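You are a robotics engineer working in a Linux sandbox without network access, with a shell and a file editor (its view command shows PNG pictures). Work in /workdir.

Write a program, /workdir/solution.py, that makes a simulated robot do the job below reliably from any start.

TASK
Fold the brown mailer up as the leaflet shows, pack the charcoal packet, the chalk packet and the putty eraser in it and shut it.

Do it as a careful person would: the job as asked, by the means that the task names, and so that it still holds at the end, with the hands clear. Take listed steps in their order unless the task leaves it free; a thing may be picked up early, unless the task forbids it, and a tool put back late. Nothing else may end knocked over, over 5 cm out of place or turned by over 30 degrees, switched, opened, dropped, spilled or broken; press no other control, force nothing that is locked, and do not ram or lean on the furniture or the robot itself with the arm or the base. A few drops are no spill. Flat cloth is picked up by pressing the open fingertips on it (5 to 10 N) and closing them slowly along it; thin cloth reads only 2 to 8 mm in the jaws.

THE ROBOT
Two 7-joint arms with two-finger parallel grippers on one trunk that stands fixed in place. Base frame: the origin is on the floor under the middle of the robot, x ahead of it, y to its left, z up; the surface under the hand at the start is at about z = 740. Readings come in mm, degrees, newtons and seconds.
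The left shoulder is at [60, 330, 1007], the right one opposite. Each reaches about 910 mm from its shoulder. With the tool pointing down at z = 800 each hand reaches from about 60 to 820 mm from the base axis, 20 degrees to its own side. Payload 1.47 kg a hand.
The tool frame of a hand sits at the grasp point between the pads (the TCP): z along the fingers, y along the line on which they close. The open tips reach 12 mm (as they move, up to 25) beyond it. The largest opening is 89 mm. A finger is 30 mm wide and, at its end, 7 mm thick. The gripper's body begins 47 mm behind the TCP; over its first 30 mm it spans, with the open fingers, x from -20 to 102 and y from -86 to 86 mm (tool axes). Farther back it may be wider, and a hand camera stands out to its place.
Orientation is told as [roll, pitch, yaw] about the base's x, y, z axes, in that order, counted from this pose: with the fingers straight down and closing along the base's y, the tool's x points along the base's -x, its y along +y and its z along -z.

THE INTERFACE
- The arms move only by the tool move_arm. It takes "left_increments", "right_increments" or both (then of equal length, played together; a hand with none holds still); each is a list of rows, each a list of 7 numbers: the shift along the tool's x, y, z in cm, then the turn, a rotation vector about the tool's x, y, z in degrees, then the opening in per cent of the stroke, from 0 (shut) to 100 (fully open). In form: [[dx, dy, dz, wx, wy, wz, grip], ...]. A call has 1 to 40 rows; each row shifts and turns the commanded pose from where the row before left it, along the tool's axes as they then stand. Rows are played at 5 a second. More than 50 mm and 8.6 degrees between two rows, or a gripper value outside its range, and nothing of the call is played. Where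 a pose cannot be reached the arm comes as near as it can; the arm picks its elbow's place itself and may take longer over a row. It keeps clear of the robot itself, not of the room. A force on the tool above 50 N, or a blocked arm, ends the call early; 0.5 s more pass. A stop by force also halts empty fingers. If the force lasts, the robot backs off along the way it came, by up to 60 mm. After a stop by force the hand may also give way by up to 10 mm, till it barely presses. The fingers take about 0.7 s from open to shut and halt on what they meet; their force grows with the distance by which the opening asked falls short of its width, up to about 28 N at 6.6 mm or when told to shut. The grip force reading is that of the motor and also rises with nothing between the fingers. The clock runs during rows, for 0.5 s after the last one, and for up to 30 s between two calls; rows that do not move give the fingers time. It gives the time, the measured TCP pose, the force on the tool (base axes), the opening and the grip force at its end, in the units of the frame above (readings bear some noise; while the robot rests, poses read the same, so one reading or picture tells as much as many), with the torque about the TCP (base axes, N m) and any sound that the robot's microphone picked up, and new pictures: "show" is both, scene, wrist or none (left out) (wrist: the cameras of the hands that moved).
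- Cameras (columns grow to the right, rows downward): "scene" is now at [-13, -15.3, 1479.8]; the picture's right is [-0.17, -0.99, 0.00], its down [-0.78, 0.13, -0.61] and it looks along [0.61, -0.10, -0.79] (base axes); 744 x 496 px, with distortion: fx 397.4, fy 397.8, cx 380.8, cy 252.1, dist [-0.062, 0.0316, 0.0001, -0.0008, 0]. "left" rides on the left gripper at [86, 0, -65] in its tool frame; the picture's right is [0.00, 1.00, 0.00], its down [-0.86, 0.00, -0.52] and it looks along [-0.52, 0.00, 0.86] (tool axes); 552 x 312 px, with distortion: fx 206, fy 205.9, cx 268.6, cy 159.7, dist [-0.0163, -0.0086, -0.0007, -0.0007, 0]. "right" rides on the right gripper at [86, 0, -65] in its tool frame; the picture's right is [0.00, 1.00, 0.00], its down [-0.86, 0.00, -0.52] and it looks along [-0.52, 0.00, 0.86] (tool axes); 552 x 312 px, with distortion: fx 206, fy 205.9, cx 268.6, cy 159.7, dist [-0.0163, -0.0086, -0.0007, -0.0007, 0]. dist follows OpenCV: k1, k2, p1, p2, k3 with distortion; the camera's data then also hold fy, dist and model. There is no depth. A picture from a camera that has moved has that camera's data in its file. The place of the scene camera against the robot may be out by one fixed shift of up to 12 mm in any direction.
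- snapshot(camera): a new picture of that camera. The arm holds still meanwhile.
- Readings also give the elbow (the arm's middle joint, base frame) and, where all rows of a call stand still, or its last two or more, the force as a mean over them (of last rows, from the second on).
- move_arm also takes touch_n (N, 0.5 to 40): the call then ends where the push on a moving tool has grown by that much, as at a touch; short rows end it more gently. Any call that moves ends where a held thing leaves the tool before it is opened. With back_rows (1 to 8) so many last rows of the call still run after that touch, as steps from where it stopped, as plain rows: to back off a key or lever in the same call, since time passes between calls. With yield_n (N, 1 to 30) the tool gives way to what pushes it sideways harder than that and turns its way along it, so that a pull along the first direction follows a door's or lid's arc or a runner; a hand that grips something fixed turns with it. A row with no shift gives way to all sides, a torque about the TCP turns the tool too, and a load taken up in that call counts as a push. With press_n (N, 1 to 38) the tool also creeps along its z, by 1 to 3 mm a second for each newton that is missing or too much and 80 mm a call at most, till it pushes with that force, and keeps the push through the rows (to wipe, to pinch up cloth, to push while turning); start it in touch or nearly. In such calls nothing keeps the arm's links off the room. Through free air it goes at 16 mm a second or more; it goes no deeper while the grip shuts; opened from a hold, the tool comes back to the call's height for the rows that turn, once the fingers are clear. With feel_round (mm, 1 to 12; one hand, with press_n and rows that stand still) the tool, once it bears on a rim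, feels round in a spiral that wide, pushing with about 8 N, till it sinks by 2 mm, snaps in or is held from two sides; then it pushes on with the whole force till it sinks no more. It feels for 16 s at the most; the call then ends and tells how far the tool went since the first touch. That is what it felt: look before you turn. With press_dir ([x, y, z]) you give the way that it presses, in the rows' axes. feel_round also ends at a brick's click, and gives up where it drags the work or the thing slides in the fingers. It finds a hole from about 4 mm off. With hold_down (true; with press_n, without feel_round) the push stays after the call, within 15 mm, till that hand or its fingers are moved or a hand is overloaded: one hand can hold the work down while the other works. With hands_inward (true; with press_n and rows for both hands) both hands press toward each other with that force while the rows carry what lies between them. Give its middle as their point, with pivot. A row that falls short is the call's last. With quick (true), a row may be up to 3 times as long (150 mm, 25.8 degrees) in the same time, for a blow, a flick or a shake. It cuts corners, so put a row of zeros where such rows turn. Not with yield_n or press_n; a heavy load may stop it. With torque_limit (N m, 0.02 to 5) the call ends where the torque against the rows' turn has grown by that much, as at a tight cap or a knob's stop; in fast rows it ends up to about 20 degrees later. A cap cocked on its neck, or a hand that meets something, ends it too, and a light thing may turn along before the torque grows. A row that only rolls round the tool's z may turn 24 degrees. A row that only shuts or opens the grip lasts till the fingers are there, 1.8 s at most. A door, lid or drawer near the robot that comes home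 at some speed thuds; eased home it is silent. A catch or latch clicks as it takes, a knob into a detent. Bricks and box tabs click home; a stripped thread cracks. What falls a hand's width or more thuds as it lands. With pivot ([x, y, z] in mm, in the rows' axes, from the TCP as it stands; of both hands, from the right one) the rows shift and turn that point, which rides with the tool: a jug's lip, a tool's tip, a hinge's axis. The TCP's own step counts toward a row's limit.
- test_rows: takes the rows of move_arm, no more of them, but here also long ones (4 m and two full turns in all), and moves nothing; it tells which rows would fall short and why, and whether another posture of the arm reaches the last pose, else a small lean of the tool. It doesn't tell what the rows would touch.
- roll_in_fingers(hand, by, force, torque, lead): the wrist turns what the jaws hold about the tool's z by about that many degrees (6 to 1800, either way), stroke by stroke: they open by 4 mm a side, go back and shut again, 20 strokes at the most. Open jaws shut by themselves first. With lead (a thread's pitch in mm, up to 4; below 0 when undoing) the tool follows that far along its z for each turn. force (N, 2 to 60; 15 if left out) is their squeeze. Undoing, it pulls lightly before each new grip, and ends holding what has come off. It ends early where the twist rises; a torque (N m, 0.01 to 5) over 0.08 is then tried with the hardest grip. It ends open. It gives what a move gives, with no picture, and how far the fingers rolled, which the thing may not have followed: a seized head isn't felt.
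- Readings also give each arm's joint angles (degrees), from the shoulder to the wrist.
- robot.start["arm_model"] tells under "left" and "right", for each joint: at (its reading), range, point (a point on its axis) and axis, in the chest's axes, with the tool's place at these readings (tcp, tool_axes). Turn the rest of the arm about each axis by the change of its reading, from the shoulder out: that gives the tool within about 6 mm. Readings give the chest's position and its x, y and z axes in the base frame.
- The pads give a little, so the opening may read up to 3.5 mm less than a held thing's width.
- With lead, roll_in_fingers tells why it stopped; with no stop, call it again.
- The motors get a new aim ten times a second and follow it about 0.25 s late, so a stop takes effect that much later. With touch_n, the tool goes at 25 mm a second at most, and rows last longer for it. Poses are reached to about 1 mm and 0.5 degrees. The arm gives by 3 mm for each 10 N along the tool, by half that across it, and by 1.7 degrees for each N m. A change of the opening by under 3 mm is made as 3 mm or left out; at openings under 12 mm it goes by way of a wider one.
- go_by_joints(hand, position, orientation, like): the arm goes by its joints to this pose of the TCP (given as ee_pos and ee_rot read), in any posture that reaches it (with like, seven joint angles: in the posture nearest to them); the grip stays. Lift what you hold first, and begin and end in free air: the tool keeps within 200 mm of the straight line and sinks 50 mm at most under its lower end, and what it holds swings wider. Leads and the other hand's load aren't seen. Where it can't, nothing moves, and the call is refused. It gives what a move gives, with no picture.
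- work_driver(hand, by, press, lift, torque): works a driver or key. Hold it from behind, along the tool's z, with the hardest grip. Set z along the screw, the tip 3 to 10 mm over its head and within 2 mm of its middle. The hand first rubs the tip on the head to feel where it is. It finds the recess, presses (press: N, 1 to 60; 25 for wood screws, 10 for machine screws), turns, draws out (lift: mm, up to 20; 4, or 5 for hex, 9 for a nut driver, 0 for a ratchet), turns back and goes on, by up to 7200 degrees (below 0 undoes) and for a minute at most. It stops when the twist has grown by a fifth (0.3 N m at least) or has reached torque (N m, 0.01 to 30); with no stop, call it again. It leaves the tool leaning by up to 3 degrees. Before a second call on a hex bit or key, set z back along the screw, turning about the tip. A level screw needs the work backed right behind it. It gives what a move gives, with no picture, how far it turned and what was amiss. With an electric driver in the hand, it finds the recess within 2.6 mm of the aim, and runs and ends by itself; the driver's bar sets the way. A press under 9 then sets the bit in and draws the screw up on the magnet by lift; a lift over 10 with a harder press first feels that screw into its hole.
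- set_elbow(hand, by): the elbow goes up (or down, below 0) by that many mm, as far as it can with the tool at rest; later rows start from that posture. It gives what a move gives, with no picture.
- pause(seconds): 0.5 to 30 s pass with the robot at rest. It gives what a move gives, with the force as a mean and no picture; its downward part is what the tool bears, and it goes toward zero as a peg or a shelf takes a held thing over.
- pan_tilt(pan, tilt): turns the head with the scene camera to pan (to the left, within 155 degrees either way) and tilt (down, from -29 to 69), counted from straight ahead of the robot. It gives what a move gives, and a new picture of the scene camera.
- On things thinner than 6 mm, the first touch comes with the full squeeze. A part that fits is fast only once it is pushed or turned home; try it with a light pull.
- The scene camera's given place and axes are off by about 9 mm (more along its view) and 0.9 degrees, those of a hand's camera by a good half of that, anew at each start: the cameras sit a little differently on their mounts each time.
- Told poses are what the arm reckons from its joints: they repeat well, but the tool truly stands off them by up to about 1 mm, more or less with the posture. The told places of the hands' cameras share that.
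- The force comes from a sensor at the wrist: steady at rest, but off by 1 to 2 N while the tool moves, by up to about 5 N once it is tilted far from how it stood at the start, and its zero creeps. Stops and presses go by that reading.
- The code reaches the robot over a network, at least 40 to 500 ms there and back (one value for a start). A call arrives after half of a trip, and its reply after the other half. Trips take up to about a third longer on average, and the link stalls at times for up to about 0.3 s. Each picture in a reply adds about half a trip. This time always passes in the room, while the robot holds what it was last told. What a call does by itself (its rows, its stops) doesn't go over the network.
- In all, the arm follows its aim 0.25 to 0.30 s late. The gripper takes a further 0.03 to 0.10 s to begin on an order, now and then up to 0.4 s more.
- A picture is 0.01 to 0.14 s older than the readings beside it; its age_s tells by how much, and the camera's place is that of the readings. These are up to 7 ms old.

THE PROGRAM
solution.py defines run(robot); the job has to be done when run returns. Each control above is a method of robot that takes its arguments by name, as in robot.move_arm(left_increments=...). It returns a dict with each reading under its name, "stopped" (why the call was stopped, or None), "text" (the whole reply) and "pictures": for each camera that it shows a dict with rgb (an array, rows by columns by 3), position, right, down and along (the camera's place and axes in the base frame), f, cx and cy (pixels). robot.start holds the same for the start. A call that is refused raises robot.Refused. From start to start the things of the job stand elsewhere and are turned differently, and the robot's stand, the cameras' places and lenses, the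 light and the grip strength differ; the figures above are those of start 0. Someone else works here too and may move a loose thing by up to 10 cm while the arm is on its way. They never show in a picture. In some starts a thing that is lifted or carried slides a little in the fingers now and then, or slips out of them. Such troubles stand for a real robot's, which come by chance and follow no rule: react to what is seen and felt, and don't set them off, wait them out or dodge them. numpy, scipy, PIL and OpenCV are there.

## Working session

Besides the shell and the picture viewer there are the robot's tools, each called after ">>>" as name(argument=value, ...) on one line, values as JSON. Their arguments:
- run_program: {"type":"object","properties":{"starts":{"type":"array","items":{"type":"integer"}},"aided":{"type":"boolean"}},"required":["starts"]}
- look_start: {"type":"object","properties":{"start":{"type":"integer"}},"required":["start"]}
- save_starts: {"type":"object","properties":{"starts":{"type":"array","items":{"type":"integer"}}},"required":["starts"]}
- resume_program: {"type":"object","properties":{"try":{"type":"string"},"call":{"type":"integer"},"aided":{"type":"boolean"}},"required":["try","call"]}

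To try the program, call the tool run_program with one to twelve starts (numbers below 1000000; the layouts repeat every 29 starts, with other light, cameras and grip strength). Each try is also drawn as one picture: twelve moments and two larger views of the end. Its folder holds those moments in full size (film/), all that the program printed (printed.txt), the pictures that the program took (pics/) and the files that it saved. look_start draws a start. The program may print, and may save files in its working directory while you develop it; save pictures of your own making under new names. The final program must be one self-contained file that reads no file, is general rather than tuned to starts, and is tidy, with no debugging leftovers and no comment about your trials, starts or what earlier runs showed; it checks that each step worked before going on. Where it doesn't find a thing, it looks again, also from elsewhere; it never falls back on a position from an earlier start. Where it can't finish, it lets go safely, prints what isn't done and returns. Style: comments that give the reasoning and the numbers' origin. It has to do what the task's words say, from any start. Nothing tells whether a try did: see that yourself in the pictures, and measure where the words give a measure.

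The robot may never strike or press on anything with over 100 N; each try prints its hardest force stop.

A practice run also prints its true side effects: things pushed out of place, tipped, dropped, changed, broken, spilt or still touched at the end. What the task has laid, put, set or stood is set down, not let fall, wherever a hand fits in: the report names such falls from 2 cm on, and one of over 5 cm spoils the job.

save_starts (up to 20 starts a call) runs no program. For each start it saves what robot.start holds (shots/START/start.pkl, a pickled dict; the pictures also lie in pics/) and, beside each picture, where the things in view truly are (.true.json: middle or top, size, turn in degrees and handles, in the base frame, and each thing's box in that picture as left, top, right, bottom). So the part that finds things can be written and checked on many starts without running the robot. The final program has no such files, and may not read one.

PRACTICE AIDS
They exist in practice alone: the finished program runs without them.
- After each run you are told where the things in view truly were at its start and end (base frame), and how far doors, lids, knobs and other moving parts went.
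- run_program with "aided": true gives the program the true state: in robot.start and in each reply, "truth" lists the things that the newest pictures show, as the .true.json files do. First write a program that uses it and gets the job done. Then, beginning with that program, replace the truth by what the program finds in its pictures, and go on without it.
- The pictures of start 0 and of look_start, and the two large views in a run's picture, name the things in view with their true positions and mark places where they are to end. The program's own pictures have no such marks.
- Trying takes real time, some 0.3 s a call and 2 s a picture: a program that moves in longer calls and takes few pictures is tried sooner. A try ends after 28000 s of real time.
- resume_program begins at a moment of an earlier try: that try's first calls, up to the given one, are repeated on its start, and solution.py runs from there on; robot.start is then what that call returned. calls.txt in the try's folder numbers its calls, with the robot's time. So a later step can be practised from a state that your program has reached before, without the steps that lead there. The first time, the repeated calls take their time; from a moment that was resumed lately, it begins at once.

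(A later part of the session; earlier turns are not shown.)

```bash
cd /workdir; grep MARGIN runs/114_start*/log.txt | cut -c1-500; cat src/7_shut.py
```

```text
runs/114_start2111/log.txt:[536] MARGIN (13, 10) inspect:1668 < shut_lid:1769 < wrapped:1892 right hand would fall short: row 1 (row 1: the arm is stretched; short by 10.0 mm and 0.0 degrees; no clear posture reaches the last pose from here; it does with the tool turned by [11.0, -10.0, 0.0] 
runs/114_start3109/log.txt:[580] MARGIN (13, 10) inspect:1668 < shut_lid:1769 < wrapped:1892 right hand would fall short: row 1 (row 1: the arm is stretched; short by 7.0 mm and 0.0 degrees; no clear posture reaches the last pose from here; it does with the tool turned by [10.0, -11.0, 0.0] d
runs/114_start3236/log.txt:[281] MARGIN (13, 10) fold_side_wall:1230 < fold_right_end:1287 < wrapped:1892 right hand would fall short: row 4 (row 4: the arm is stretched; short by 7.0 mm and 3.0 degrees; another posture of the arm reaches the last pose)
runs/114_start3236/log.txt:[282] MARGIN (13, 10) fold_side_wall:1231 < fold_right_end:1287 < wrapped:1892 right hand would fall short: row 1 (row 1: the arm is stretched; short by 7.0 mm and 0.0 degrees; another posture of the arm reaches the last pose)
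runs/114_start3236/log.txt:[285] MARGIN (13, 10) fold_side_wall:1234 < fold_right_end:1287 < wrapped:1892 right hand would fall short: row 2 (row 2: the arm is stretched; short by 8.0 mm and 0.0 degrees; another posture of the arm reaches the last pose)
# ------------------------------------------------------------------- shutting

# Where a hand holds a side wall clear of the wing above it: v, w and forward lean.
UNDER_WING = (-16, 56, 25)


def inspect(cell, name, angles):
    """Gauge a crease of the lid, which the scene camera sees only against the box
    itself. So the right hand looks across the box, from above its right end.
    A lid that stands ajar shows only from behind, where its edge hides some of the table."""
    hand = cell.hands[RIGHT]
    lookout = hand.pose((100, 100, 250) if name == 'lid' else (150, 0, 290), down(0), WIDE)
    hand.prepare(lookout)
    hand.go(lookout)
    gauge(cell, name, angles, None if name == 'lid' else UPRIGHT_LID)
    hand.withdraw()
    return cell.mailer.angles[name]


def fold_tuck(cell):
    """Pinch the tuck from the side and roll the wrist with it about its crease."""
    hand, holder = cell.hands[LEFT], cell.hands[RIGHT]
    start = cell.mailer.angles.get('tuck', 0)

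    def at(angle, opening=0., back=0.):
        lid = cell.mailer.angles['lid'] + 2 * (angle > start)  # it follows the tuck a little
        angles = {**cell.mailer.angles, 'lid': lid, 'tuck': angle}
        axes = rx(angle + lid) @ ry(78) @ down(0)
        return hand.pose(on(angles, 'tuck', 56, 266, CARD / 2) - axes[:, 2] * back, axes, opening)

    pinch_side_wall(cell, holder, *UNDER_WING)
    hand.prepare(at(start, 40, 90), *map(at, np.linspace(start, 132, 4)))
    hand.go(at(start, 40, 90))
    hand.go(at(start, 40), step=15)
    if not 1 < hand.grip(0) < 6:
        raise Trouble('the fingers have missed the tuck')
    hand.go(*map(at, np.linspace(start, 132, 23)[1:]), step=8)
    cell.wait(20)
    hand.go(*map(at, range(126, 77, -6)), step=8)
    hand.grip(24)
    hand.withdraw((80, 0, 15))
    leave_wall(holder)
    if inspect(cell, 'tuck', (80, 60, 45, 30, 15, 0)) < 80:
        raise Trouble('the tuck does not stay folded')


def fold_wing(cell, side):
    """The shut fingers push the wing round from behind. It has to rest a little past
    square, to pass inside the side wall; the lid gives way under the push."""
    hand, holder = cell.hands[side], cell.hands[-side]

    def at(angle, along=40., off=1.):
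        lid = cell.mailer.angles['lid'] + np.interp(angle, (0, 20, 90, 160), (0, 6, 0, -7))
        tip = on({**cell.mailer.angles, ('wing', 1): angle, 'lid': lid}, ('wing', 1), 82 + along, 160, -off)
        azimuth = np.interp(angle, (0, 160), (12, -45))
        corner = (np.interp(angle, (20, 70), (0, 11)), -np.interp(angle, (90, 150), (5, 2)), 0)
        return hand.pose(tip, lean(azimuth, 50, azimuth + 180), 0, corner)

    def outside():
        return hand.shifted((0, 0, 40), at(0, 110, 26))

    pinch_side_wall(cell, holder, *UNDER_WING)
    hand.prepare(outside(), at(0), at(80), at(154))
    hand.go(outside(), at(0, 40, 21), step=20)
    hand.go(*map(at, range(0, 155, 7)), step=8)
    cell.wait(10)
    hand.go(*map(at, range(140, 79, -12)), at(80, off=70), step=12)
    hand.withdraw((60, 0, 60))
    leave_wall(holder)
    if inspect(cell, ('wing', side), (94, 74, 50, 25, 0)) < 94:
        raise Trouble(f'the {hand.name} wing does not stay folded')


def lower_lid(cell, hand):
    """One open hand rides on the lid and the tuck like a saddle. It keeps the tuck
    bent in while it brings the lid down, so that the tuck passes inside the front wall."""
    def saddle(lid, tuck, along):
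        tilt = np.interp(lid, (0, 15, 30, 60), (0, 10, 18, 28))
        angles = {**cell.mailer.angles, 'lid': lid, 'tuck': tuck}
        front = on(angles, 'tuck', 0, 224 + along)
        rot, shift = panel_frames(angles)['lid']
        across = rx(tilt)[:, 1]
        opening = (shift - front) @ rot[:, 2] / (across @ rot[:, 2])
        return hand.pose(front + across * opening / 2, rx(tilt) @ down(0), opening)

    def rear_finger(lid, opening, tilt, off=0.):
        tip = on({**cell.mailer.angles, 'lid': lid}, 'lid', 0, 199.5, -off)
        return hand.pose(tip, rx(tilt) @ down(0), opening, (0, -opening / 2, 0))

    def over(shift, opening):
        return hand.shifted(shift, saddle(start, 78, 46))._replace(opening=opening)

    start = cell.mailer.angles['lid']
    hand.prepare(over((120, 0, 110), 70), over((0, 0, 60), 70), saddle(52, 116, 42), rear_finger(88, 88, 12))
    hand.go(over((120, 0, 110), 70))
    look(cell)
    hand.go(over((0, 0, 110), 70), over((0, 0, 60), 70), over((0, 6, 12), 62), saddle(start, 90, 46), step=15)
    # With the lid at 52 degrees the tuck's tip passes the rim; at 116 it is well inside.
    hand.go(*(saddle(lid, 116, 48 - lid / 6.5) for lid in np.linspace(start, 52, 5)), saddle(60, 114, 34), step=4)
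    hand.go(*(rear_finger(*place) for place in ((64, 75, 26), (72, 85, 20), (80, 88, 15), (88, 88, 12))), step=3)
    hand.go(rear_finger(88, 88, 12, 60), step=8)
    hand.withdraw((0, 0, 40))
    cell.mailer.angles['tuck'] = 112  # inside the box, however far the lid is down


def shut_lid(cell):
    hand = cell.hands[LEFT]
    stages = (90, 80, 70, 60, 45, 30, 15, 0)

    def fingertip(w):
        return hand.pose((0, -33, w), rx(12) @ down(0))

    if cell.mailer.angles['lid'] < 60:
        lower_lid(cell, hand)
        if inspect(cell, 'lid', stages) < 60:
            raise Trouble('the tuck has not gone in')
    # The tuck holds the lid only over its last 5 degrees, so it is pressed a little below
    # the rim, which is at w = 76. Held there for a while, its crease loses some of its spring.
    hand.prepare(fingertip(160), fingertip(70))
    hand.go(fingertip(160))
    look(cell)
    hand.go(fingertip(160), fingertip(120), step=10)
    hand.go(fingertip(70), step=3, touch_n=8)
    cell.wait(20)
    pressed_to = hand.tip()[2]
    hand.withdraw((0, 0, 70))
    if inspect(cell, 'lid', stages) < 90 or pressed_to > 79:
        raise Trouble('the lid does not stay shut')
```

```bash
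cd /workdir; cat src/0_head.py src/3_arms.py
```

```text
"""Fold the brown mailer up, pack the three goods in it and shut it.

Lengths are in mm, angles in degrees, forces in N.

Most places are given in the mailer's frame: the origin lies on the table under
the middle of the base panel, u runs to the right, v toward the lid and w up.
Strokes are written for the right hand and the right half of the mailer, and
are mirrored (side = -1) for the left.
"""
import re
from collections import namedtuple
from contextlib import suppress
from functools import partial

import cv2
import numpy as np
from scipy.optimize import minimize
from scipy.spatial.transform import Rotation

RIGHT, LEFT = 1, -1
UP = np.array([0., 0., 1.])


class Trouble(Exception):
    """A step did not work out."""


# ------------------------------------------------------------------ rotations

def skew(a):
    return np.array([[0, -a[2], a[1]], [a[2], 0, -a[0]], [-a[1], a[0], 0]])


def turn(axis, degrees):
    k = skew(np.divide(axis, np.linalg.norm(axis)))
    a = np.radians(degrees)
    return np.eye(3) + np.sin(a) * k + (1 - np.cos(a)) * k @ k


def rx(degrees):
    return turn((1, 0, 0), degrees)


def ry(degrees):
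    return turn((0, 1, 0), degrees)


def rz(degrees):
    return turn((0, 0, 1), degrees)


def rotation_vector(matrix):
    return Rotation.from_matrix(matrix).as_rotvec(degrees=True)


def wrap(degrees, period=360):
    return (degrees + period / 2) % period - period / 2


# The tool's axes at roll = pitch = yaw = 0.
TOOL_DOWN = np.diag([-1., 1., -1.])


def down(camera):
    """The tool pointing down, with its camera toward this azimuth."""
    return rz(camera + 180) @ TOOL_DOWN


def lean(azimuth, degrees, camera):
    """As down(camera), with the gripper's body then tipped toward the azimuth."""
    return turn(rz(azimuth)[:, 1], degrees) @ down(camera)


# ------------------------------------------------------------------- the arms

Pose = namedtuple('Pose', 'position axes opening')  # of the TCP, in the base frame
WIDE = 88.9  # the largest opening
ELBOW = 45   # swung this far outward from its highest place, the elbow hides nothing and meets nothing


def tip_reach(opening):
    """How far the fingertips lie beyond the TCP. The fingers swing on links of
    55 mm, which gives the stated 12 mm when open and 25 mm at most."""
    return np.sqrt(55 ** 2 - (opening / 2 - 9) ** 2) - 29.9


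class Chain:
    """One arm's joints (in radians), to choose a posture before a stroke.

    The last joint cannot turn past 175 degrees, and most strokes run close to
    that stop. So the elbow has to be placed for the whole stroke beforehand."""

    def __init__(self, start, name, side):
        model = start['arm_model'][name]
        chest, middle = np.array(start['chest axes']).T, np.array(start['chest position'])
        self.side = side
        self.zero, self.limits = np.radians(model['at']), np.radians(model['range'])
        self.points = np.array(model['point']) @ chest.T + middle
        self.axes = np.array(model['axis']) @ chest.T
        self.axes /= np.linalg.norm(self.axes, axis=1, keepdims=True)
        self.skews = np.array([skew(axis) for axis in self.axes])
        self.tcp, self.tool = chest @ model['tcp'] + middle, chest @ np.array(model['tool_axes']).T

    def forward(self, joints):
        """The tool's place and axes, and each joint's place and axis."""
        change = (joints - self.zero)[:, None, None]
        turns = np.eye(3) + np.sin(change) * self.skews + (1 - np.cos(change)) * self.skews @ self.skews
        rot, shift, points, axes = np.eye(3), np.zeros(3), np.empty((7, 3)), np.empty((7, 3))
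        for i in range(7):
            points[i], axes[i] = rot @ self.points[i] + shift, rot @ self.axes[i]
            rot = rot @ turns[i]
            shift = points[i] - rot @ self.points[i]
        return rot @ self.tcp + shift, rot @ self.tool, points, axes

    def solve(self, pose, joints):
        """The joints for a pose, by the shortest way from those given (or None)."""
        for _ in range(30):
            position, tool, points, axes = self.forward(joints)
            # 300 mm count as one radian.
            miss = np.r_[(pose.position - position) / 300, np.radians(rotation_vector(pose.axes @ tool.T))]
            if np.abs(miss).max() < 2e-3:
                return joints
            slopes = np.vstack([np.cross(axes, position - points).T / 300, axes.T])
            step = slopes.T @ np.linalg.solve(slopes @ slopes.T + 1e-3 * np.eye(6), miss)
            joints = joints + step * min(1, 0.5 / np.abs(step).max())
        return None

    def strain(self, joints, outward):
        """Least with the elbow swung this many degrees outward from its highest
        place, the joints far from their stops, and shoulder and wrist bent."""
        _, _, points, _ = self.forward(joints)
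        line = points[4] - points[0]
        line /= np.linalg.norm(line)
        elbow, up = points[3] - points[0], UP - line * line[2]
        swivel = np.degrees(np.arctan2(elbow @ np.cross(line, up) * self.side, elbow @ up))
        room = np.degrees(np.minimum(joints - self.limits[:, 0], self.limits[:, 1] - joints))
        shoulder, wrist = np.degrees(joints[[1, 5]])
        return (((swivel - outward) / 25) ** 2 + (np.maximum(35 - room, 0) ** 2).sum() / 200
                + (max(20 - shoulder, 0) / 20) ** 2 + (max(25 - wrist, 0) / 20) ** 2
                + 100 * (room.min() < 1))

    def postures(self, path, now, outward):
        """Costs and postures for the path's first pose, the easiest for the whole path first."""
        seeds = np.random.default_rng(0).uniform((-110, 15, -120, 50, -120, 30, -175),
                                                 (110, 90, 120, 140, 120, 130, 175), (60, 7))
        found = []
        for seed in np.radians(seeds):
            first = self.solve(path[0], seed)
            if first is None:
                continue
            first = np.radians(wrap(np.degrees(first)))
            if any(np.abs(first - other).max() < 0.15 for _, other in found):
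                continue
            joints, worst = first, self.strain(first, outward)
            for pose in path[1:]:
                joints = self.solve(pose, joints) if worst < 100 else None
                if joints is None:
                    worst += 50
                    break
                worst = max(worst, self.strain(joints, outward))
            found.append((worst + 0.05 * np.abs(first - now).sum(), first))
        found.sort(key=lambda entry: entry[0])
        return [(cost, np.degrees(joints)) for cost, joints in found if cost < found[0][0] + 12]


class Hand:
    """One hand. It takes places in the mailer's frame, mirrored if it is the left."""

    def __init__(self, cell, side):
        self.cell, self.side = cell, side
        self.name = 'right' if side == RIGHT else 'left'
        self.mirror = np.array([side, 1., 1.])
        self.chain = Chain(cell.robot.start, self.name, side)
        self.aim = self.measured()  # the commanded pose, from which the next rows count
        self.posture = self.reading('joint angles')  # in which the present stroke began
        self.shunned = []  # postures in which a stroke fell short; others are tried first

    def reading(self, name):
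        return np.array(self.cell.reply[f'{self.name}_{name}'], float)

    def measured(self):
        axes = Rotation.from_euler('xyz', self.reading('ee_rot'), degrees=True).as_matrix()
        return Pose(self.reading('ee_pos'), axes @ TOOL_DOWN, float(self.reading('grip_width')))

    def sync(self):
        """Count from where the tool is, after it has been pushed off its aim."""
        self.aim = self.measured()._replace(opening=self.aim.opening)

    def pose(self, tip, axes, opening=0., point=(0, 0, 0), frame=None):
        """The pose that brings a point of the fingers (in the tool's axes, from
        the middle between the tips) to the place tip."""
        frame = frame or self.cell.mailer
        flip = np.array([1, self.side, 1])  # keeps the mirrored axes right-handed
        axes = rz(frame.yaw) @ (self.mirror[:, None] * axes * flip)
        lever = np.multiply(point, flip) + (0, 0, tip_reach(opening))
        return Pose(frame.to_base(self.mirror * tip) - axes @ lever, axes, opening)

    def tip(self):
        position, axes, opening = self.measured()
        return self.mirror * self.cell.mailer.from_base(position + axes[:, 2] * tip_reach(opening))

    def dark_parts(self):
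        """The corners of a wedge round each finger with its links, and round
        the camera with its strut, in the base frame."""
        position, axes, opening = self.measured()
        tip = tip_reach(opening)
        fingers = [[(x, side * (opening / 2 + y), z) for x in (-15, 15)
                    for y, z in ((0, tip), (8, tip), (0, -45), (46, -30), (46, -45))] for side in (1, -1)]
        camera = [(x, y, z) for y in (-16, 16)
                  for x, z in ((30, -125), (30, -100), (78, -58), (106, -70), (96, -98))]
        return [position + np.array(part) @ axes.T for part in (*fingers, camera)]

    def force(self):
        return self.mirror * (self.reading('contact_force') @ rz(self.cell.mailer.yaw))

    def pinches(self):
        """Fingers shut on nothing read a force too, but no width; the card is 3 thick."""
        return self.reading('grip_force') > 3 and self.reading('grip_width') > 1.5

    def presses(self):
        return self.force()[2] > 8

    def shifted(self, shift, pose=None):
        pose = pose or self.aim
        return pose._replace(position=pose.position + rz(self.cell.mailer.yaw) @ (self.mirror * shift))

    def counts(self, way, step, degrees=8):
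        """How many rows each leg of the way needs."""
        return [int(np.ceil(max(1, np.linalg.norm(b.position - a.position) / step - 1e-6,
                                np.linalg.norm(rotation_vector(a.axes.T @ b.axes)) / degrees - 1e-6)))
                for a, b in zip([self.aim, *way], way)]

    def rows(self, way, counts):
        rows = []
        for a, b, count in zip([self.aim, *way], way, counts):
            spin = rotation_vector(a.axes.T @ b.axes) / count
            for i in range(count):
                axes = a.axes @ Rotation.from_rotvec(spin * i, degrees=True).as_matrix()
                opening = a.opening + (b.opening - a.opening) * (i + 1) / count
                rows.append([float(x) for x in (*(b.position - a.position) @ axes / count / 10, *spin,
                                                np.clip(opening / WIDE * 100, 0, 100))])
        return rows

    def go(self, *way, step=30, **options):
        """Straight lines through the poses, at 5 * step mm a second."""
        return self.cell.move({self: way}, step, **options)

    def grip(self, opening):
        """Set the fingers; the two further rows give them time."""
        self.go(*[self.aim._replace(opening=opening)] * 3)
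        return float(self.reading('grip_width'))

    def press(self, newtons):
        """Push straight down and keep pushing. Sideways strain would later drag
        the card along, so the aim gives way to it (the arm yields 0.7 mm per N)."""
        options = dict(press_n=newtons, hold_down=True, press_dir=(-UP @ self.aim.axes).tolist())
        self.go(*[self.aim] * 6, **options)
        for _ in range(2):
            sideways = self.force() * (1, 1, 0)
            if np.linalg.norm(sideways) > 2.5:
                self.go(*[self.shifted(0.7 * sideways)] * 4, **options)

    def release(self):
        """End a push. Under 30 N the aim lies up to 20 mm below the tool, hence the long way up."""
        self.go(self.shifted((0, 0, 35)), step=10)
        self.sync()

    def resting(self, axes, opening):
        """Room to turn the hand any way: beside the mailer, and so high that a swing
        by the joints, which may sink by 50 mm, clears the raised lid (240) and the leaflet (265)."""
        x, y, z = self.cell.mailer.origin
        tip = np.array([np.clip(x - 40, 380, 440), y - 260 * self.side, z + 320])
        return Pose(tip - axes[:, 2] * tip_reach(opening), axes, opening)

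    def withdraw(self, *shifts):
        """Leave the card by these shifts from where the hand is, then go to rest."""
        self.sync()
        if shifts:
            self.go(*map(self.shifted, shifts), step=20, exact=False)
        self.go(self.resting(self.aim.axes, self.aim.opening), step=45, exact=False)

    def let_go(self):
        """Get free of whatever the hand presses or pinches: open, and back out along the fingers."""
        for _ in range(3):
            if self.pinches():
                self.grip(min(self.reading('grip_width') + 15, WIDE))
        if self.presses():
            self.release()
        self.sync()
        if self.tip()[0] < 230 or self.tip()[2] < 150:
            behind = self.aim.position - 110 * self.aim.axes[:, 2]
            self.go(self.aim._replace(position=behind), step=15, exact=False)
        self.withdraw()

    def postures(self, path, outward=ELBOW):
        return self.chain.postures(path, np.radians(self.reading('joint angles')), outward)

    def effort(self, path):
        return min([cost for cost, _ in self.postures(path)], default=np.inf)

    def swing(self, pose, path=(), outward=ELBOW):
        """Go to a pose in free air by the joints, in a posture that suits the path after it."""
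        if abs(pose.opening - self.aim.opening) > 1:
            self.grip(pose.opening)
        turn_angles = Rotation.from_matrix(pose.axes @ TOOL_DOWN).as_euler('xyz', degrees=True)
        choice = [joints for _, joints in self.postures([pose, *path], outward)[:5]]
        choice.sort(key=lambda joints: any(np.abs(joints - poor).max() < 20 for poor in self.shunned))
        for self.posture in choice:
            try:
                self.cell.call('go_by_joints', hand=self.name, position=pose.position.tolist(),
                               orientation=turn_angles.tolist(), like=self.posture.tolist())
            except Trouble:
                continue
            self.sync()
            if not path or self.gets_through(path):
                return
        raise Trouble(f'the {self.name} arm finds no posture for its next stroke')

    def gets_through(self, path):
        rows = {f'{self.name}_increments': self.rows(path, [1] * len(path))}
        return 'every row is in reach' in self.cell.ask('test_rows', **rows)['text']

    def prepare(self, *path, outward=ELBOW):
        """Turn the resting hand for a stroke through these poses."""
        self.swing(self.resting(path[0].axes, path[0].opening), path, outward)


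class Cell:
    """The robot, its latest readings, and what it knows of its cameras and the mailer."""

    def __init__(self, robot):
        self.robot, self.reply = robot, robot.start
        self.hands = {side: Hand(self, side) for side in (RIGHT, LEFT)}
        self.errors = {camera: np.zeros(6) for camera in ('scene', 'right', 'left')}
        self.mailer = None
        self.room = None
        self.clicks = 0

    def ask(self, control, **arguments):
        try:
            return getattr(self.robot, control)(**arguments)
        except self.robot.Refused as refusal:
            raise Trouble(f'{control} was refused: {refusal}') from refusal

    def call(self, control, **arguments):
        """Use a control that gives new readings."""
        self.reply = self.ask(control, **arguments)
        self.clicks += bool(re.search(r'heard:.*click', self.reply['text']))
        return self.reply

    def wait(self, seconds):
        self.call('pause', seconds=seconds)

    def let_go(self):
        """The hand that holds the box leaves last, or the other might carry it off."""
        for hand in sorted(self.hands.values(), key=lambda hand: hand.pinches() or hand.presses()):
            with suppress(Trouble):
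                hand.let_go()

    def view(self, camera):
        return View(self.ask('snapshot', camera=camera)['pictures'][camera], self.errors[camera])

    def move(self, ways, step=30, exact=True, holding=False, **options):
        """Move one hand, or both in step. exact: the poses have to be reached.
        holding: something is carried, so that its loss ends the move."""
        while True:
            counts = np.max([hand.counts(way, step) for hand, way in ways.items()], axis=0)
            rows = {hand: hand.rows(way, counts) for hand, way in ways.items()}
            for first in range(0, counts.sum(), 40):  # a call takes 40 rows
                reply = self.call('move_arm', **options, **{
                    f'{hand.name}_increments': rows[hand][first:first + 40] for hand in ways})
                stop, short = reply['stopped'] or '', 'out of reach' in reply['text']
                if stop or short:
                    break
            row = re.search(r'stopped in row (\d+)', reply['text'])
            done = min(first + (int(row[1]) if row else 40), counts.sum())
            for hand, way in ways.items():
                hand.aim = way[-1]._replace(opening=rows[hand][done - 1][6] / 100 * WIDE)
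                if stop or short or 'press_n' in options:
                    hand.sync()
            if 'left the tool' not in stop:
                break
            if holding:
                raise Trouble('it has slipped out of the fingers')
            # Card that springs off a finger ends a call as a lost thing does: go on.
            leg = np.searchsorted(np.cumsum(counts), done)
            ways = {hand: way[leg:] for hand, way in ways.items()}
        if stop and 'as was asked' not in stop:  # a touch that was asked for is no trouble
            raise Trouble(stop)
        if short and exact:
            for hand in ways:
                hand.shunned.append(hand.posture)
            raise Trouble('a pose was out of reach')
```

```bash
cd /workdir; cat src/8_run.py src/6_pack.py
```

```text
# -------------------------------------------------------------------- the job

# Each step begins and ends with both hands free, and may be done a second time.
STEPS = (('laying the blank square', survey),
         ('the front wall', fold_front_wall),
         ('the back wall', fold_back_wall),
         ('making room', make_room),
         ('the left ears', fold_left_ears),
         ('the right end', fold_right_end),
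         ('the left end', fold_left_end),
         *((f'packing the {good.name}', partial(pack_good, good=good)) for good in GOODS),
         ('the tuck', fold_tuck),
         ('the left wing', partial(fold_wing, side=LEFT)),
         ('the right wing', partial(fold_wing, side=RIGHT)),
         ('shutting the lid', shut_lid))


def accomplish(cell, what, step):
    for _ in range(3):
        try:
            step(cell)
            return True
        except (Trouble, ValueError, cv2.error) as trouble:  # the last two: a picture with nothing to fit
            print(f'Trouble with {what}: {trouble}.')
            if cell.room:  # before that, no hand has come near anything
                cell.let_go()
    return False


def run(robot):
    cell = Cell(robot)
    for number, (what, step) in enumerate(STEPS):
        if not accomplish(cell, what, step):
            print(f'Not done: {", ".join(what for what, _ in STEPS[number:])}.')
            return
    print('The mailer is folded, packed and shut.')
# -------------------------------------------------------------------- packing
#
# Side by side, the goods would leave no room for the gripper's knuckles, which
# stand 45 mm out from each pad. So they are stacked in the middle, 48 mm high.

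# size: along the pads, between the pads, height. colour: as View gives it.
# v, heading: where it goes in the box. The hand has to lean forward, off the upright
# lid: by a tilt against the good where the pads allow that, else by a roll with it.
Good = namedtuple('Good', 'name size colour v heading tilt roll')
GOODS = (Good('chalk packet', (85, 50, 16), (0.84, -0.12), 2, -90, 12, 0),
         Good('putty eraser', (38, 52, 16), (-0.15, 0.44), -9, -90, 12, 0),
         Good('charcoal packet', (135, 42, 16), (0.2, 0.09), -8, 180, 0, 7))
CHARCOAL = GOODS[2]
BACKDROP = ((0, 0), (0.35, -0.15), (0.5, -0.4))  # table; card and board; the board's rails
BOARD = 9.  # how thick the board under the goods is
CORNERS = np.array([(x, y, z) for x in (-.5, .5) for y in (-.5, .5) for z in (-.5, .5)])

Block = namedtuple('Block', 'centre axes')
Region = namedtuple('Region', 'middle radius foot')  # where to search, and on what height
WITHIN_REACH = Region(SHOULDERS[RIGHT], 800, BOARD)  # of the right hand, pointing down


def corners_of(good, block):
    return block.centre + (CORNERS * good.size) @ block.axes.T


def inside_box(cell, block):
    return (np.abs(cell.mailer.from_base(block.centre)[:2]) < (88, 52)).all()


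def card_within(cell, block, middle, half_size):
    """Whether a wall or a wing stands over this rectangle, given in the block's axes."""
    edges = (edge_points(cell.mailer, slice(None), EDGE_PLACE) - block.centre) @ block.axes
    return (np.abs(edges[:, :2] - middle) < half_size).all(1).any()


def by_the_box(cell, block):
    """Whether the box is in the way of the hand (170 by 100 mm) that would come down on it."""
    return inside_box(cell, block) or card_within(cell, block, (0, 0), (50, 85))


def hull(view, points):
    return cv2.convexHull(view.project(points).astype(np.float32))[:, 0]


def likeness(cell, view, good):
    """From 1 where a pixel has this good's colour to -1 where it has another; 0 if it is hidden."""
    def distance(colour):
        return np.hypot(view.red - colour[0], view.blue - colour[1])

    others = [*BACKDROP, *(other.colour for other in GOODS if other is not good)]
    margin = np.min([distance(colour) for colour in others], axis=0) - distance(good.colour)
    score = np.clip(margin / 0.1, -1, 1).astype(np.float32)
    if good is CHARCOAL:  # white has the same hue; the packet is darker than the table
        green = view.rgb[..., 1]
        score = np.minimum(score, np.clip((1.15 - green / np.median(green[view.table])) / 0.2, -1, 1))
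    # Closed over the print; blur against the brighter board takes a pixel off the rim.
    score = cv2.erode(cv2.dilate(score, disc(4)), disc(3))
    position, axes = view.camera()
    hiding = [hull(view, part) for hand in cell.hands.values() for part in hand.dark_parts()
              if ((part - position) @ axes[:, 2]).min() > 20]
    score[cv2.dilate(fill(score.shape, hiding), disc(2)) > 0] = 0
    return score


def search_good(cell, view, good, region):
    """The place on the table at which a patch of the good's size and colour stands out most."""
    (middle, radius, foot), room, height = region, cell.room, good.size[2]
    near = np.linalg.norm(room.chart.points[..., :2] - middle[:2], axis=2) < radius
    patch = Chart((0, 0, 0), np.full(2, 90), room.chart.pitch)
    evidence = sample(likeness(cell, view, good), view.project(room.chart.points + UP * (foot + height)))
    best, best_score = None, -np.inf
    for yaw in range(0, 180, 10):
        outline = corners_of(good, Block(0, rz(yaw)))[[0, 2, 6, 4]]
        inside = fill(patch.points.shape[:2], [patch.cells(outline)])
        ring = cv2.dilate(inside, disc(3)) - inside
        scores = cv2.filter2D(evidence, -1, inside / inside.sum() - ring / ring.sum())
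        _, score, _, (column, row) = cv2.minMaxLoc(scores, (near & (room.from_edge > 0)).astype(np.uint8))
        if score > best_score:
            best, best_score = Block(room.chart.points[row, column] + UP * (foot + height / 2), rz(yaw)), score
    return best


def fit_good(cell, view, good, guess, free):
    """Move the guess till its silhouette holds most of the good's colour. free numbers
    what may change: 0 to 2 the shifts along its own axes, 3 to 5 the turns about them.
    Gives None unless the silhouette is mostly of that colour in the end, and what is round it is not."""
    score = likeness(cell, view, good)
    if by_the_box(cell, guess):  # the walls may hide a part of it
        walls = [view.project(face) for face, name in zip(cell.mailer.faces()[::2], PANELS)
                 if name in ('front', ('outer', RIGHT), ('outer', LEFT))]
        score[(fill(score.shape, walls) > 0) & (score < 0)] = 0
    running = np.cumsum(score, 1)

    def moved(values):
        change = np.zeros(6)
        change[list(free)] = values
        change[2] = max(change[2], TABLE + good.size[2] / 2 - guess.centre[2])  # not through the table
        return Block(guess.centre + guess.axes @ change[:3],
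                     guess.axes @ Rotation.from_rotvec(change[3:], degrees=True).as_matrix())

    def content(values, margin=0):
        """By Green's theorem, a sum over an area is that of the rows' running sums along its rim."""
        corners = hull(view, corners_of(good._replace(size=np.add(good.size, margin)), moved(values)))
        sides = np.roll(corners, -1, 0) - corners
        rim = corners[:, None] + sides[:, None] * np.linspace(0.01, 0.99, 50)[:, None] - (0.5, 0)
        rim[..., 0] = rim[..., 0].clip(0, running.shape[1] - 1)
        return sample(running, rim).mean(1) @ sides[:, 1]

    def improved(values):
        for spread in (8, 3):
            simplex = values + spread * np.vstack([np.zeros(len(free)), np.eye(len(free))])
            values = minimize(lambda v: -content(v), values, method='Nelder-Mead',
                              options=dict(initial_simplex=simplex, xatol=0.1, fatol=np.inf)).x
        return values

    # The eraser is nearly square, so a guess at its heading may be a quarter turn out.
    values = max((improved(np.equal(free, 5) * quarter) for quarter in (0., 90.)), key=content)
    block = moved(values)
    area = cv2.contourArea(hull(view, corners_of(good, block)))
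    near = np.linalg.norm(block.centre - guess.centre) < 60
    return block if near and content(values) > max(0.4 * area, content(values, (20, 20, 0))) else None


def see_good(cell, good, camera, region=WITHIN_REACH):
    """Where the good lies, or None. Only a hand's camera is near enough to tell its height, by its size."""
    view = cell.view(camera)
    return fit_good(cell, view, good, search_good(cell, view, good, region),
                    (0, 1, 5) if camera == 'scene' else (0, 1, 2, 5))


def peek(cell, good):
    """The head cannot see the floor of the box, so the left hand looks straight down into it."""
    hand = cell.hands[LEFT]
    way = [hand.pose(tip, lean(0, 20, 180), 50) for tip in ((170, -55, 200), (0, -32, 140))]
    hand.prepare(*way)
    hand.go(*way)
    block = see_good(cell, good, 'left', Region(cell.mailer.origin, 180, stack_under(good)))
    hand.withdraw((170, -25, 60))
    return block


def find_good(cell, good, with_head):
    """Look for it from the head, then in the box, then with the right hand elsewhere over the table."""
    def from_the_head():
        return see_good(cell, good, 'scene') if with_head else None

    block = from_the_head()
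    if not block or by_the_box(cell, block):
        block = peek(cell, good) or block
    for spot in ((300, -520), (520, -280), (350, -100)):
        if not block:
            cell.hands[RIGHT].swing(Pose(np.array([*spot, TABLE + 330]), TOOL_DOWN, WIDE))
            block = from_the_head() or see_good(cell, good, 'right')
    if not block:
        raise Trouble('it is not to be seen')
    return block


def straddle(good, block, height, slack=0.):
    """The pose in which the fingers stand round the block, slack mm wider than it,
    with their lowest corner this high over its foot."""
    axes, opening = block.axes @ lean(0, good.tilt, 0), good.size[1] + slack
    tip = block.centre + UP * (height - good.size[2] / 2 + 12 * np.sin(np.radians(good.tilt)))
    return Pose(tip - axes[:, 2] * tip_reach(opening), axes, opening)


def turned_like(block, other):
    """A block looks the same after half a turn: give it the heading nearer to the other's."""
    return block if block.axes[:, 0] @ other.axes[:, 0] > 0 else Block(block.centre, block.axes @ rz(180))


def stack_under(good):
    return CARD + sum(other.size[2] for other in GOODS[:GOODS.index(good)])


def berth(cell, good):
    """The good in its place on the stack."""
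    return Block(cell.mailer.to_base((0, good.v, stack_under(good) + good.size[2] / 2)),
                 rz(cell.mailer.yaw + good.heading))


def aloft(cell, good, u=0., w=95.):
    """The good carried with its foot at the height w, 7 mm further from the lid than it ends."""
    return Block(cell.mailer.to_base((u, good.v - 7, w + good.size[2] / 2)),
                 rz(cell.mailer.yaw) @ rx(good.roll) @ rz(good.heading))


def lies_right(cell, good, block, leeway=0):
    """Under the next good's middle, and clear of where the wings and the tuck come down.
    With a leeway of 4, any place in the box will do: they may yet push it aside."""
    u, v, _ = cell.mailer.from_base(corners_of(good, block)).T
    return (inside_box(cell, block)
            and np.linalg.norm((block.centre - berth(cell, good).centre)[:2]) < 14 + 22 * leeway
            and np.abs(u).max() < 74 + leeway ** 2 and v.min() > -45 - leeway ** 2 / 2)


def rise(hand):
    """Straight up, till the fingers are above the box's rim."""
    return hand.shifted((0, 0, max(100 - hand.tip()[2], 0)))


def leave_box(hand):
    hand.withdraw((0, -30, 50), (max(200 - hand.tip()[0], 0), -30, 70))  # before the wing


def nudge(cell, good, block, goal):
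    """Where the fingers cannot get round a good, they move it toward the goal (u, v) shut."""
    hand, holder = cell.hands[RIGHT], cell.hands[LEFT]
    u, v, _ = cell.mailer.from_base(block.centre)
    end = cell.mailer.from_base(corners_of(good, block))[:, 0].max()
    on_rim = inside_box(cell, block) and end > 95
    on_floor = inside_box(cell, block) and not on_rim

    def at(u, v, w, hand=hand):
        """The hand leans off the nearest wall and off the lid."""
        tilt = -u / 4 if on_floor and hand is not holder else 30
        return hand.pose((u, v, w), ry(tilt) @ rx(12) @ down(-90), 0, (7, 0, 0))

    spot = (end + 30 if on_rim else u, min(v, 6) if on_floor else v)
    way = [hand.shifted((max(200 - u, 0), -30, 20), at(*spot, 140)), at(*spot, 140), at(*spot, 82)]
    hand.prepare(*way, at(*spot, 10), at(*goal, 10))
    hand.go(*way)
    if on_rim:  # pushed by its upper end, it slides in
        hand.go(at(65, v, 82), step=5)
    else:  # pressed on its top, it follows the fingers
        hand.go(at(*spot, 10), step=3, touch_n=3)
        if on_floor:  # and so would the box, unless its left wall is held down
            on_wall = [at(*tip, holder) for tip in ((170, -40, 170), (88, -15, 105), (88, -15, 78))]
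            holder.prepare(*on_wall)
            hold(holder, on_wall, 12)
        hand.go(at(goal[0], goal[1] + spot[1] - v, hand.tip()[2]), step=4,
                press_n=5, press_dir=(-UP @ hand.aim.axes).tolist())
    hand.go(rise(hand), step=15, exact=False)
    if on_floor:
        holder.release()
        leave_box(holder)
    leave_box(hand)


def holding_at(good, block, height=0.):
    return straddle(good, block, height + 2, -3)


def low_way(cell, good, origin):
    """From over its origin to the box's right end, just above the other goods. The hand turns
    no nearer than u = 300: its camera sweeps 120 mm round it, and the wing ends at u = 147."""
    lifted = holding_at(good, origin, 28)
    aside = max(300 - cell.mailer.from_base(origin.centre)[0], 0)
    return [lifted, cell.hands[RIGHT].shifted((aside, 0, 0), lifted),
            *(holding_at(good, aloft(cell, good, u, 37)) for u in (300, 230))]


def pick_up(cell, good, block, slack):
    """Gives where the good lay."""
    hand = cell.hands[RIGHT]

    def path(block):
        return [straddle(good, block, 110, 20), straddle(good, block, 0), *low_way(cell, good, block)[1:3],
                straddle(good, aloft(cell, good), 0), straddle(good, berth(cell, good), 0)]

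    def cost(block):
        """The camera stands out behind the fingers, and the box must not be there."""
        return hand.effort(path(block)) + 40 * card_within(cell, block, (-80, 0), (60, 35))

    block = min(block, Block(block.centre, block.axes @ rz(180)), key=cost)
    hand.prepare(*path(block))
    # It may be moved while the hand comes, so it is looked at again from each height.
    for height, limit in ((170, 120), (110, 120), (45, 12)):
        hand.go(straddle(good, block, height, 20), exact=height < 100)  # high up, the reach is shorter
        seen = see_good(cell, good, 'right')
        if not seen or np.linalg.norm((seen.centre - block.centre)[:2]) > limit or by_the_box(cell, seen):
            raise Trouble('it has moved')
        block = turned_like(seen, block)
    hand.go(straddle(good, block, 30, slack), step=10)
    hand.go(straddle(good, block, -10, slack), step=4, touch_n=4)
    if hand.measured().position[2] > straddle(good, block, 9, slack).position[2]:
        raise Trouble('the fingers do not get down beside it')
    hand.go(hand.shifted((0, 0, 1.5 + 0.15 * slack)))  # closing lengthens the fingers
    # 3 mm under its width the pads hold it firmly (6 to 20 N), and do not crush it.
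    if not -2 < hand.grip(good.size[1] - 3) - good.size[1] < 4:
        raise Trouble('it is not between the fingers')
    return block


def set_down(cell, good, origin):
    """Carry the good from its origin into the box, and lower it till it touches."""
    hand = cell.hands[RIGHT]
    hand.go(*low_way(cell, good, origin), step=25, holding=True)
    look(cell, UPRIGHT_LID)
    for _ in range(3):
        hand.go(rise(hand), holding_at(good, aloft(cell, good)), step=25, holding=True)
        # It may have slid or swung between the pads.
        held = fit_good(cell, cell.view('right'), good, aloft(cell, good), (0, 1, 2, 4))
        if not held:
            raise Trouble('it is not in the hand')
        hangs = hand.tip()[2] - cell.mailer.from_base(corners_of(good, held))[:, 2].min()
        hand.go(hand.shifted((0, good.v, 98) - cell.mailer.from_base(held.centre)), step=8, holding=True)
        hand.go(hand.shifted((0, 0, stack_under(good) - 110)), step=4, touch_n=4, holding=True)
        if hand.tip()[2] - hangs < stack_under(good) + 16:  # any higher, it has met a wall's rim
            return
    raise Trouble('it does not go into the box')


def put_back(cell, good, origin):
    """Set a good that is still held down where it lay."""
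    hand = cell.hands[RIGHT]
    hand.go(rise(hand), holding_at(good, aloft(cell, good, 230)), *reversed(low_way(cell, good, origin)),
            step=25, exact=False)
    hand.go(holding_at(good, origin, -10), step=4, touch_n=4, exact=False)


def carry_in(cell, good, block, slack):
    """Tells whether the good is seen in its place afterwards."""
    hand = cell.hands[RIGHT]
    origin = pick_up(cell, good, block, slack)
    try:
        set_down(cell, good, origin)
    except Trouble:
        hand.sync()
        if hand.reading('grip_width') > good.size[1] - 2:
            put_back(cell, good, origin)
        raise
    hand.grip(good.size[1] + 6)
    hand.go(rise(hand), step=15, exact=False)
    block = fit_good(cell, cell.view('right'), good, berth(cell, good), (0, 1, 5))
    leave_box(hand)
    return block and lies_right(cell, good, block)


def pack_good(cell, good):
    leeway = 0
    for attempt in range(9):
        look(cell, UPRIGHT_LID)
        block = find_good(cell, good, with_head=attempt % 3 < 2)
        if lies_right(cell, good, block, leeway):
            return
        try:
            if inside_box(cell, block):
                leeway += 1
                nudge(cell, good, block, (0, good.v))
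            elif by_the_box(cell, block):
                nudge(cell, good, block, (215, -20))  # the side flap lay there, so it is free
            elif attempt in (3, 6):  # it may lie too far away, or a neighbour leave no room for a finger
                aside = block.centre + 20 * (-1) ** attempt * block.axes[:, 1] - (15, 0, 0)
                nudge(cell, good, block, cell.mailer.from_base(aside)[:2])
            elif carry_in(cell, good, block, slack=(9, 9, 5)[attempt % 3]):
                return
        except Trouble as trouble:
            print(f'The {good.name}: {trouble}. Trying again.')
            cell.let_go()
    raise Trouble('it is not in its place in the box')
```

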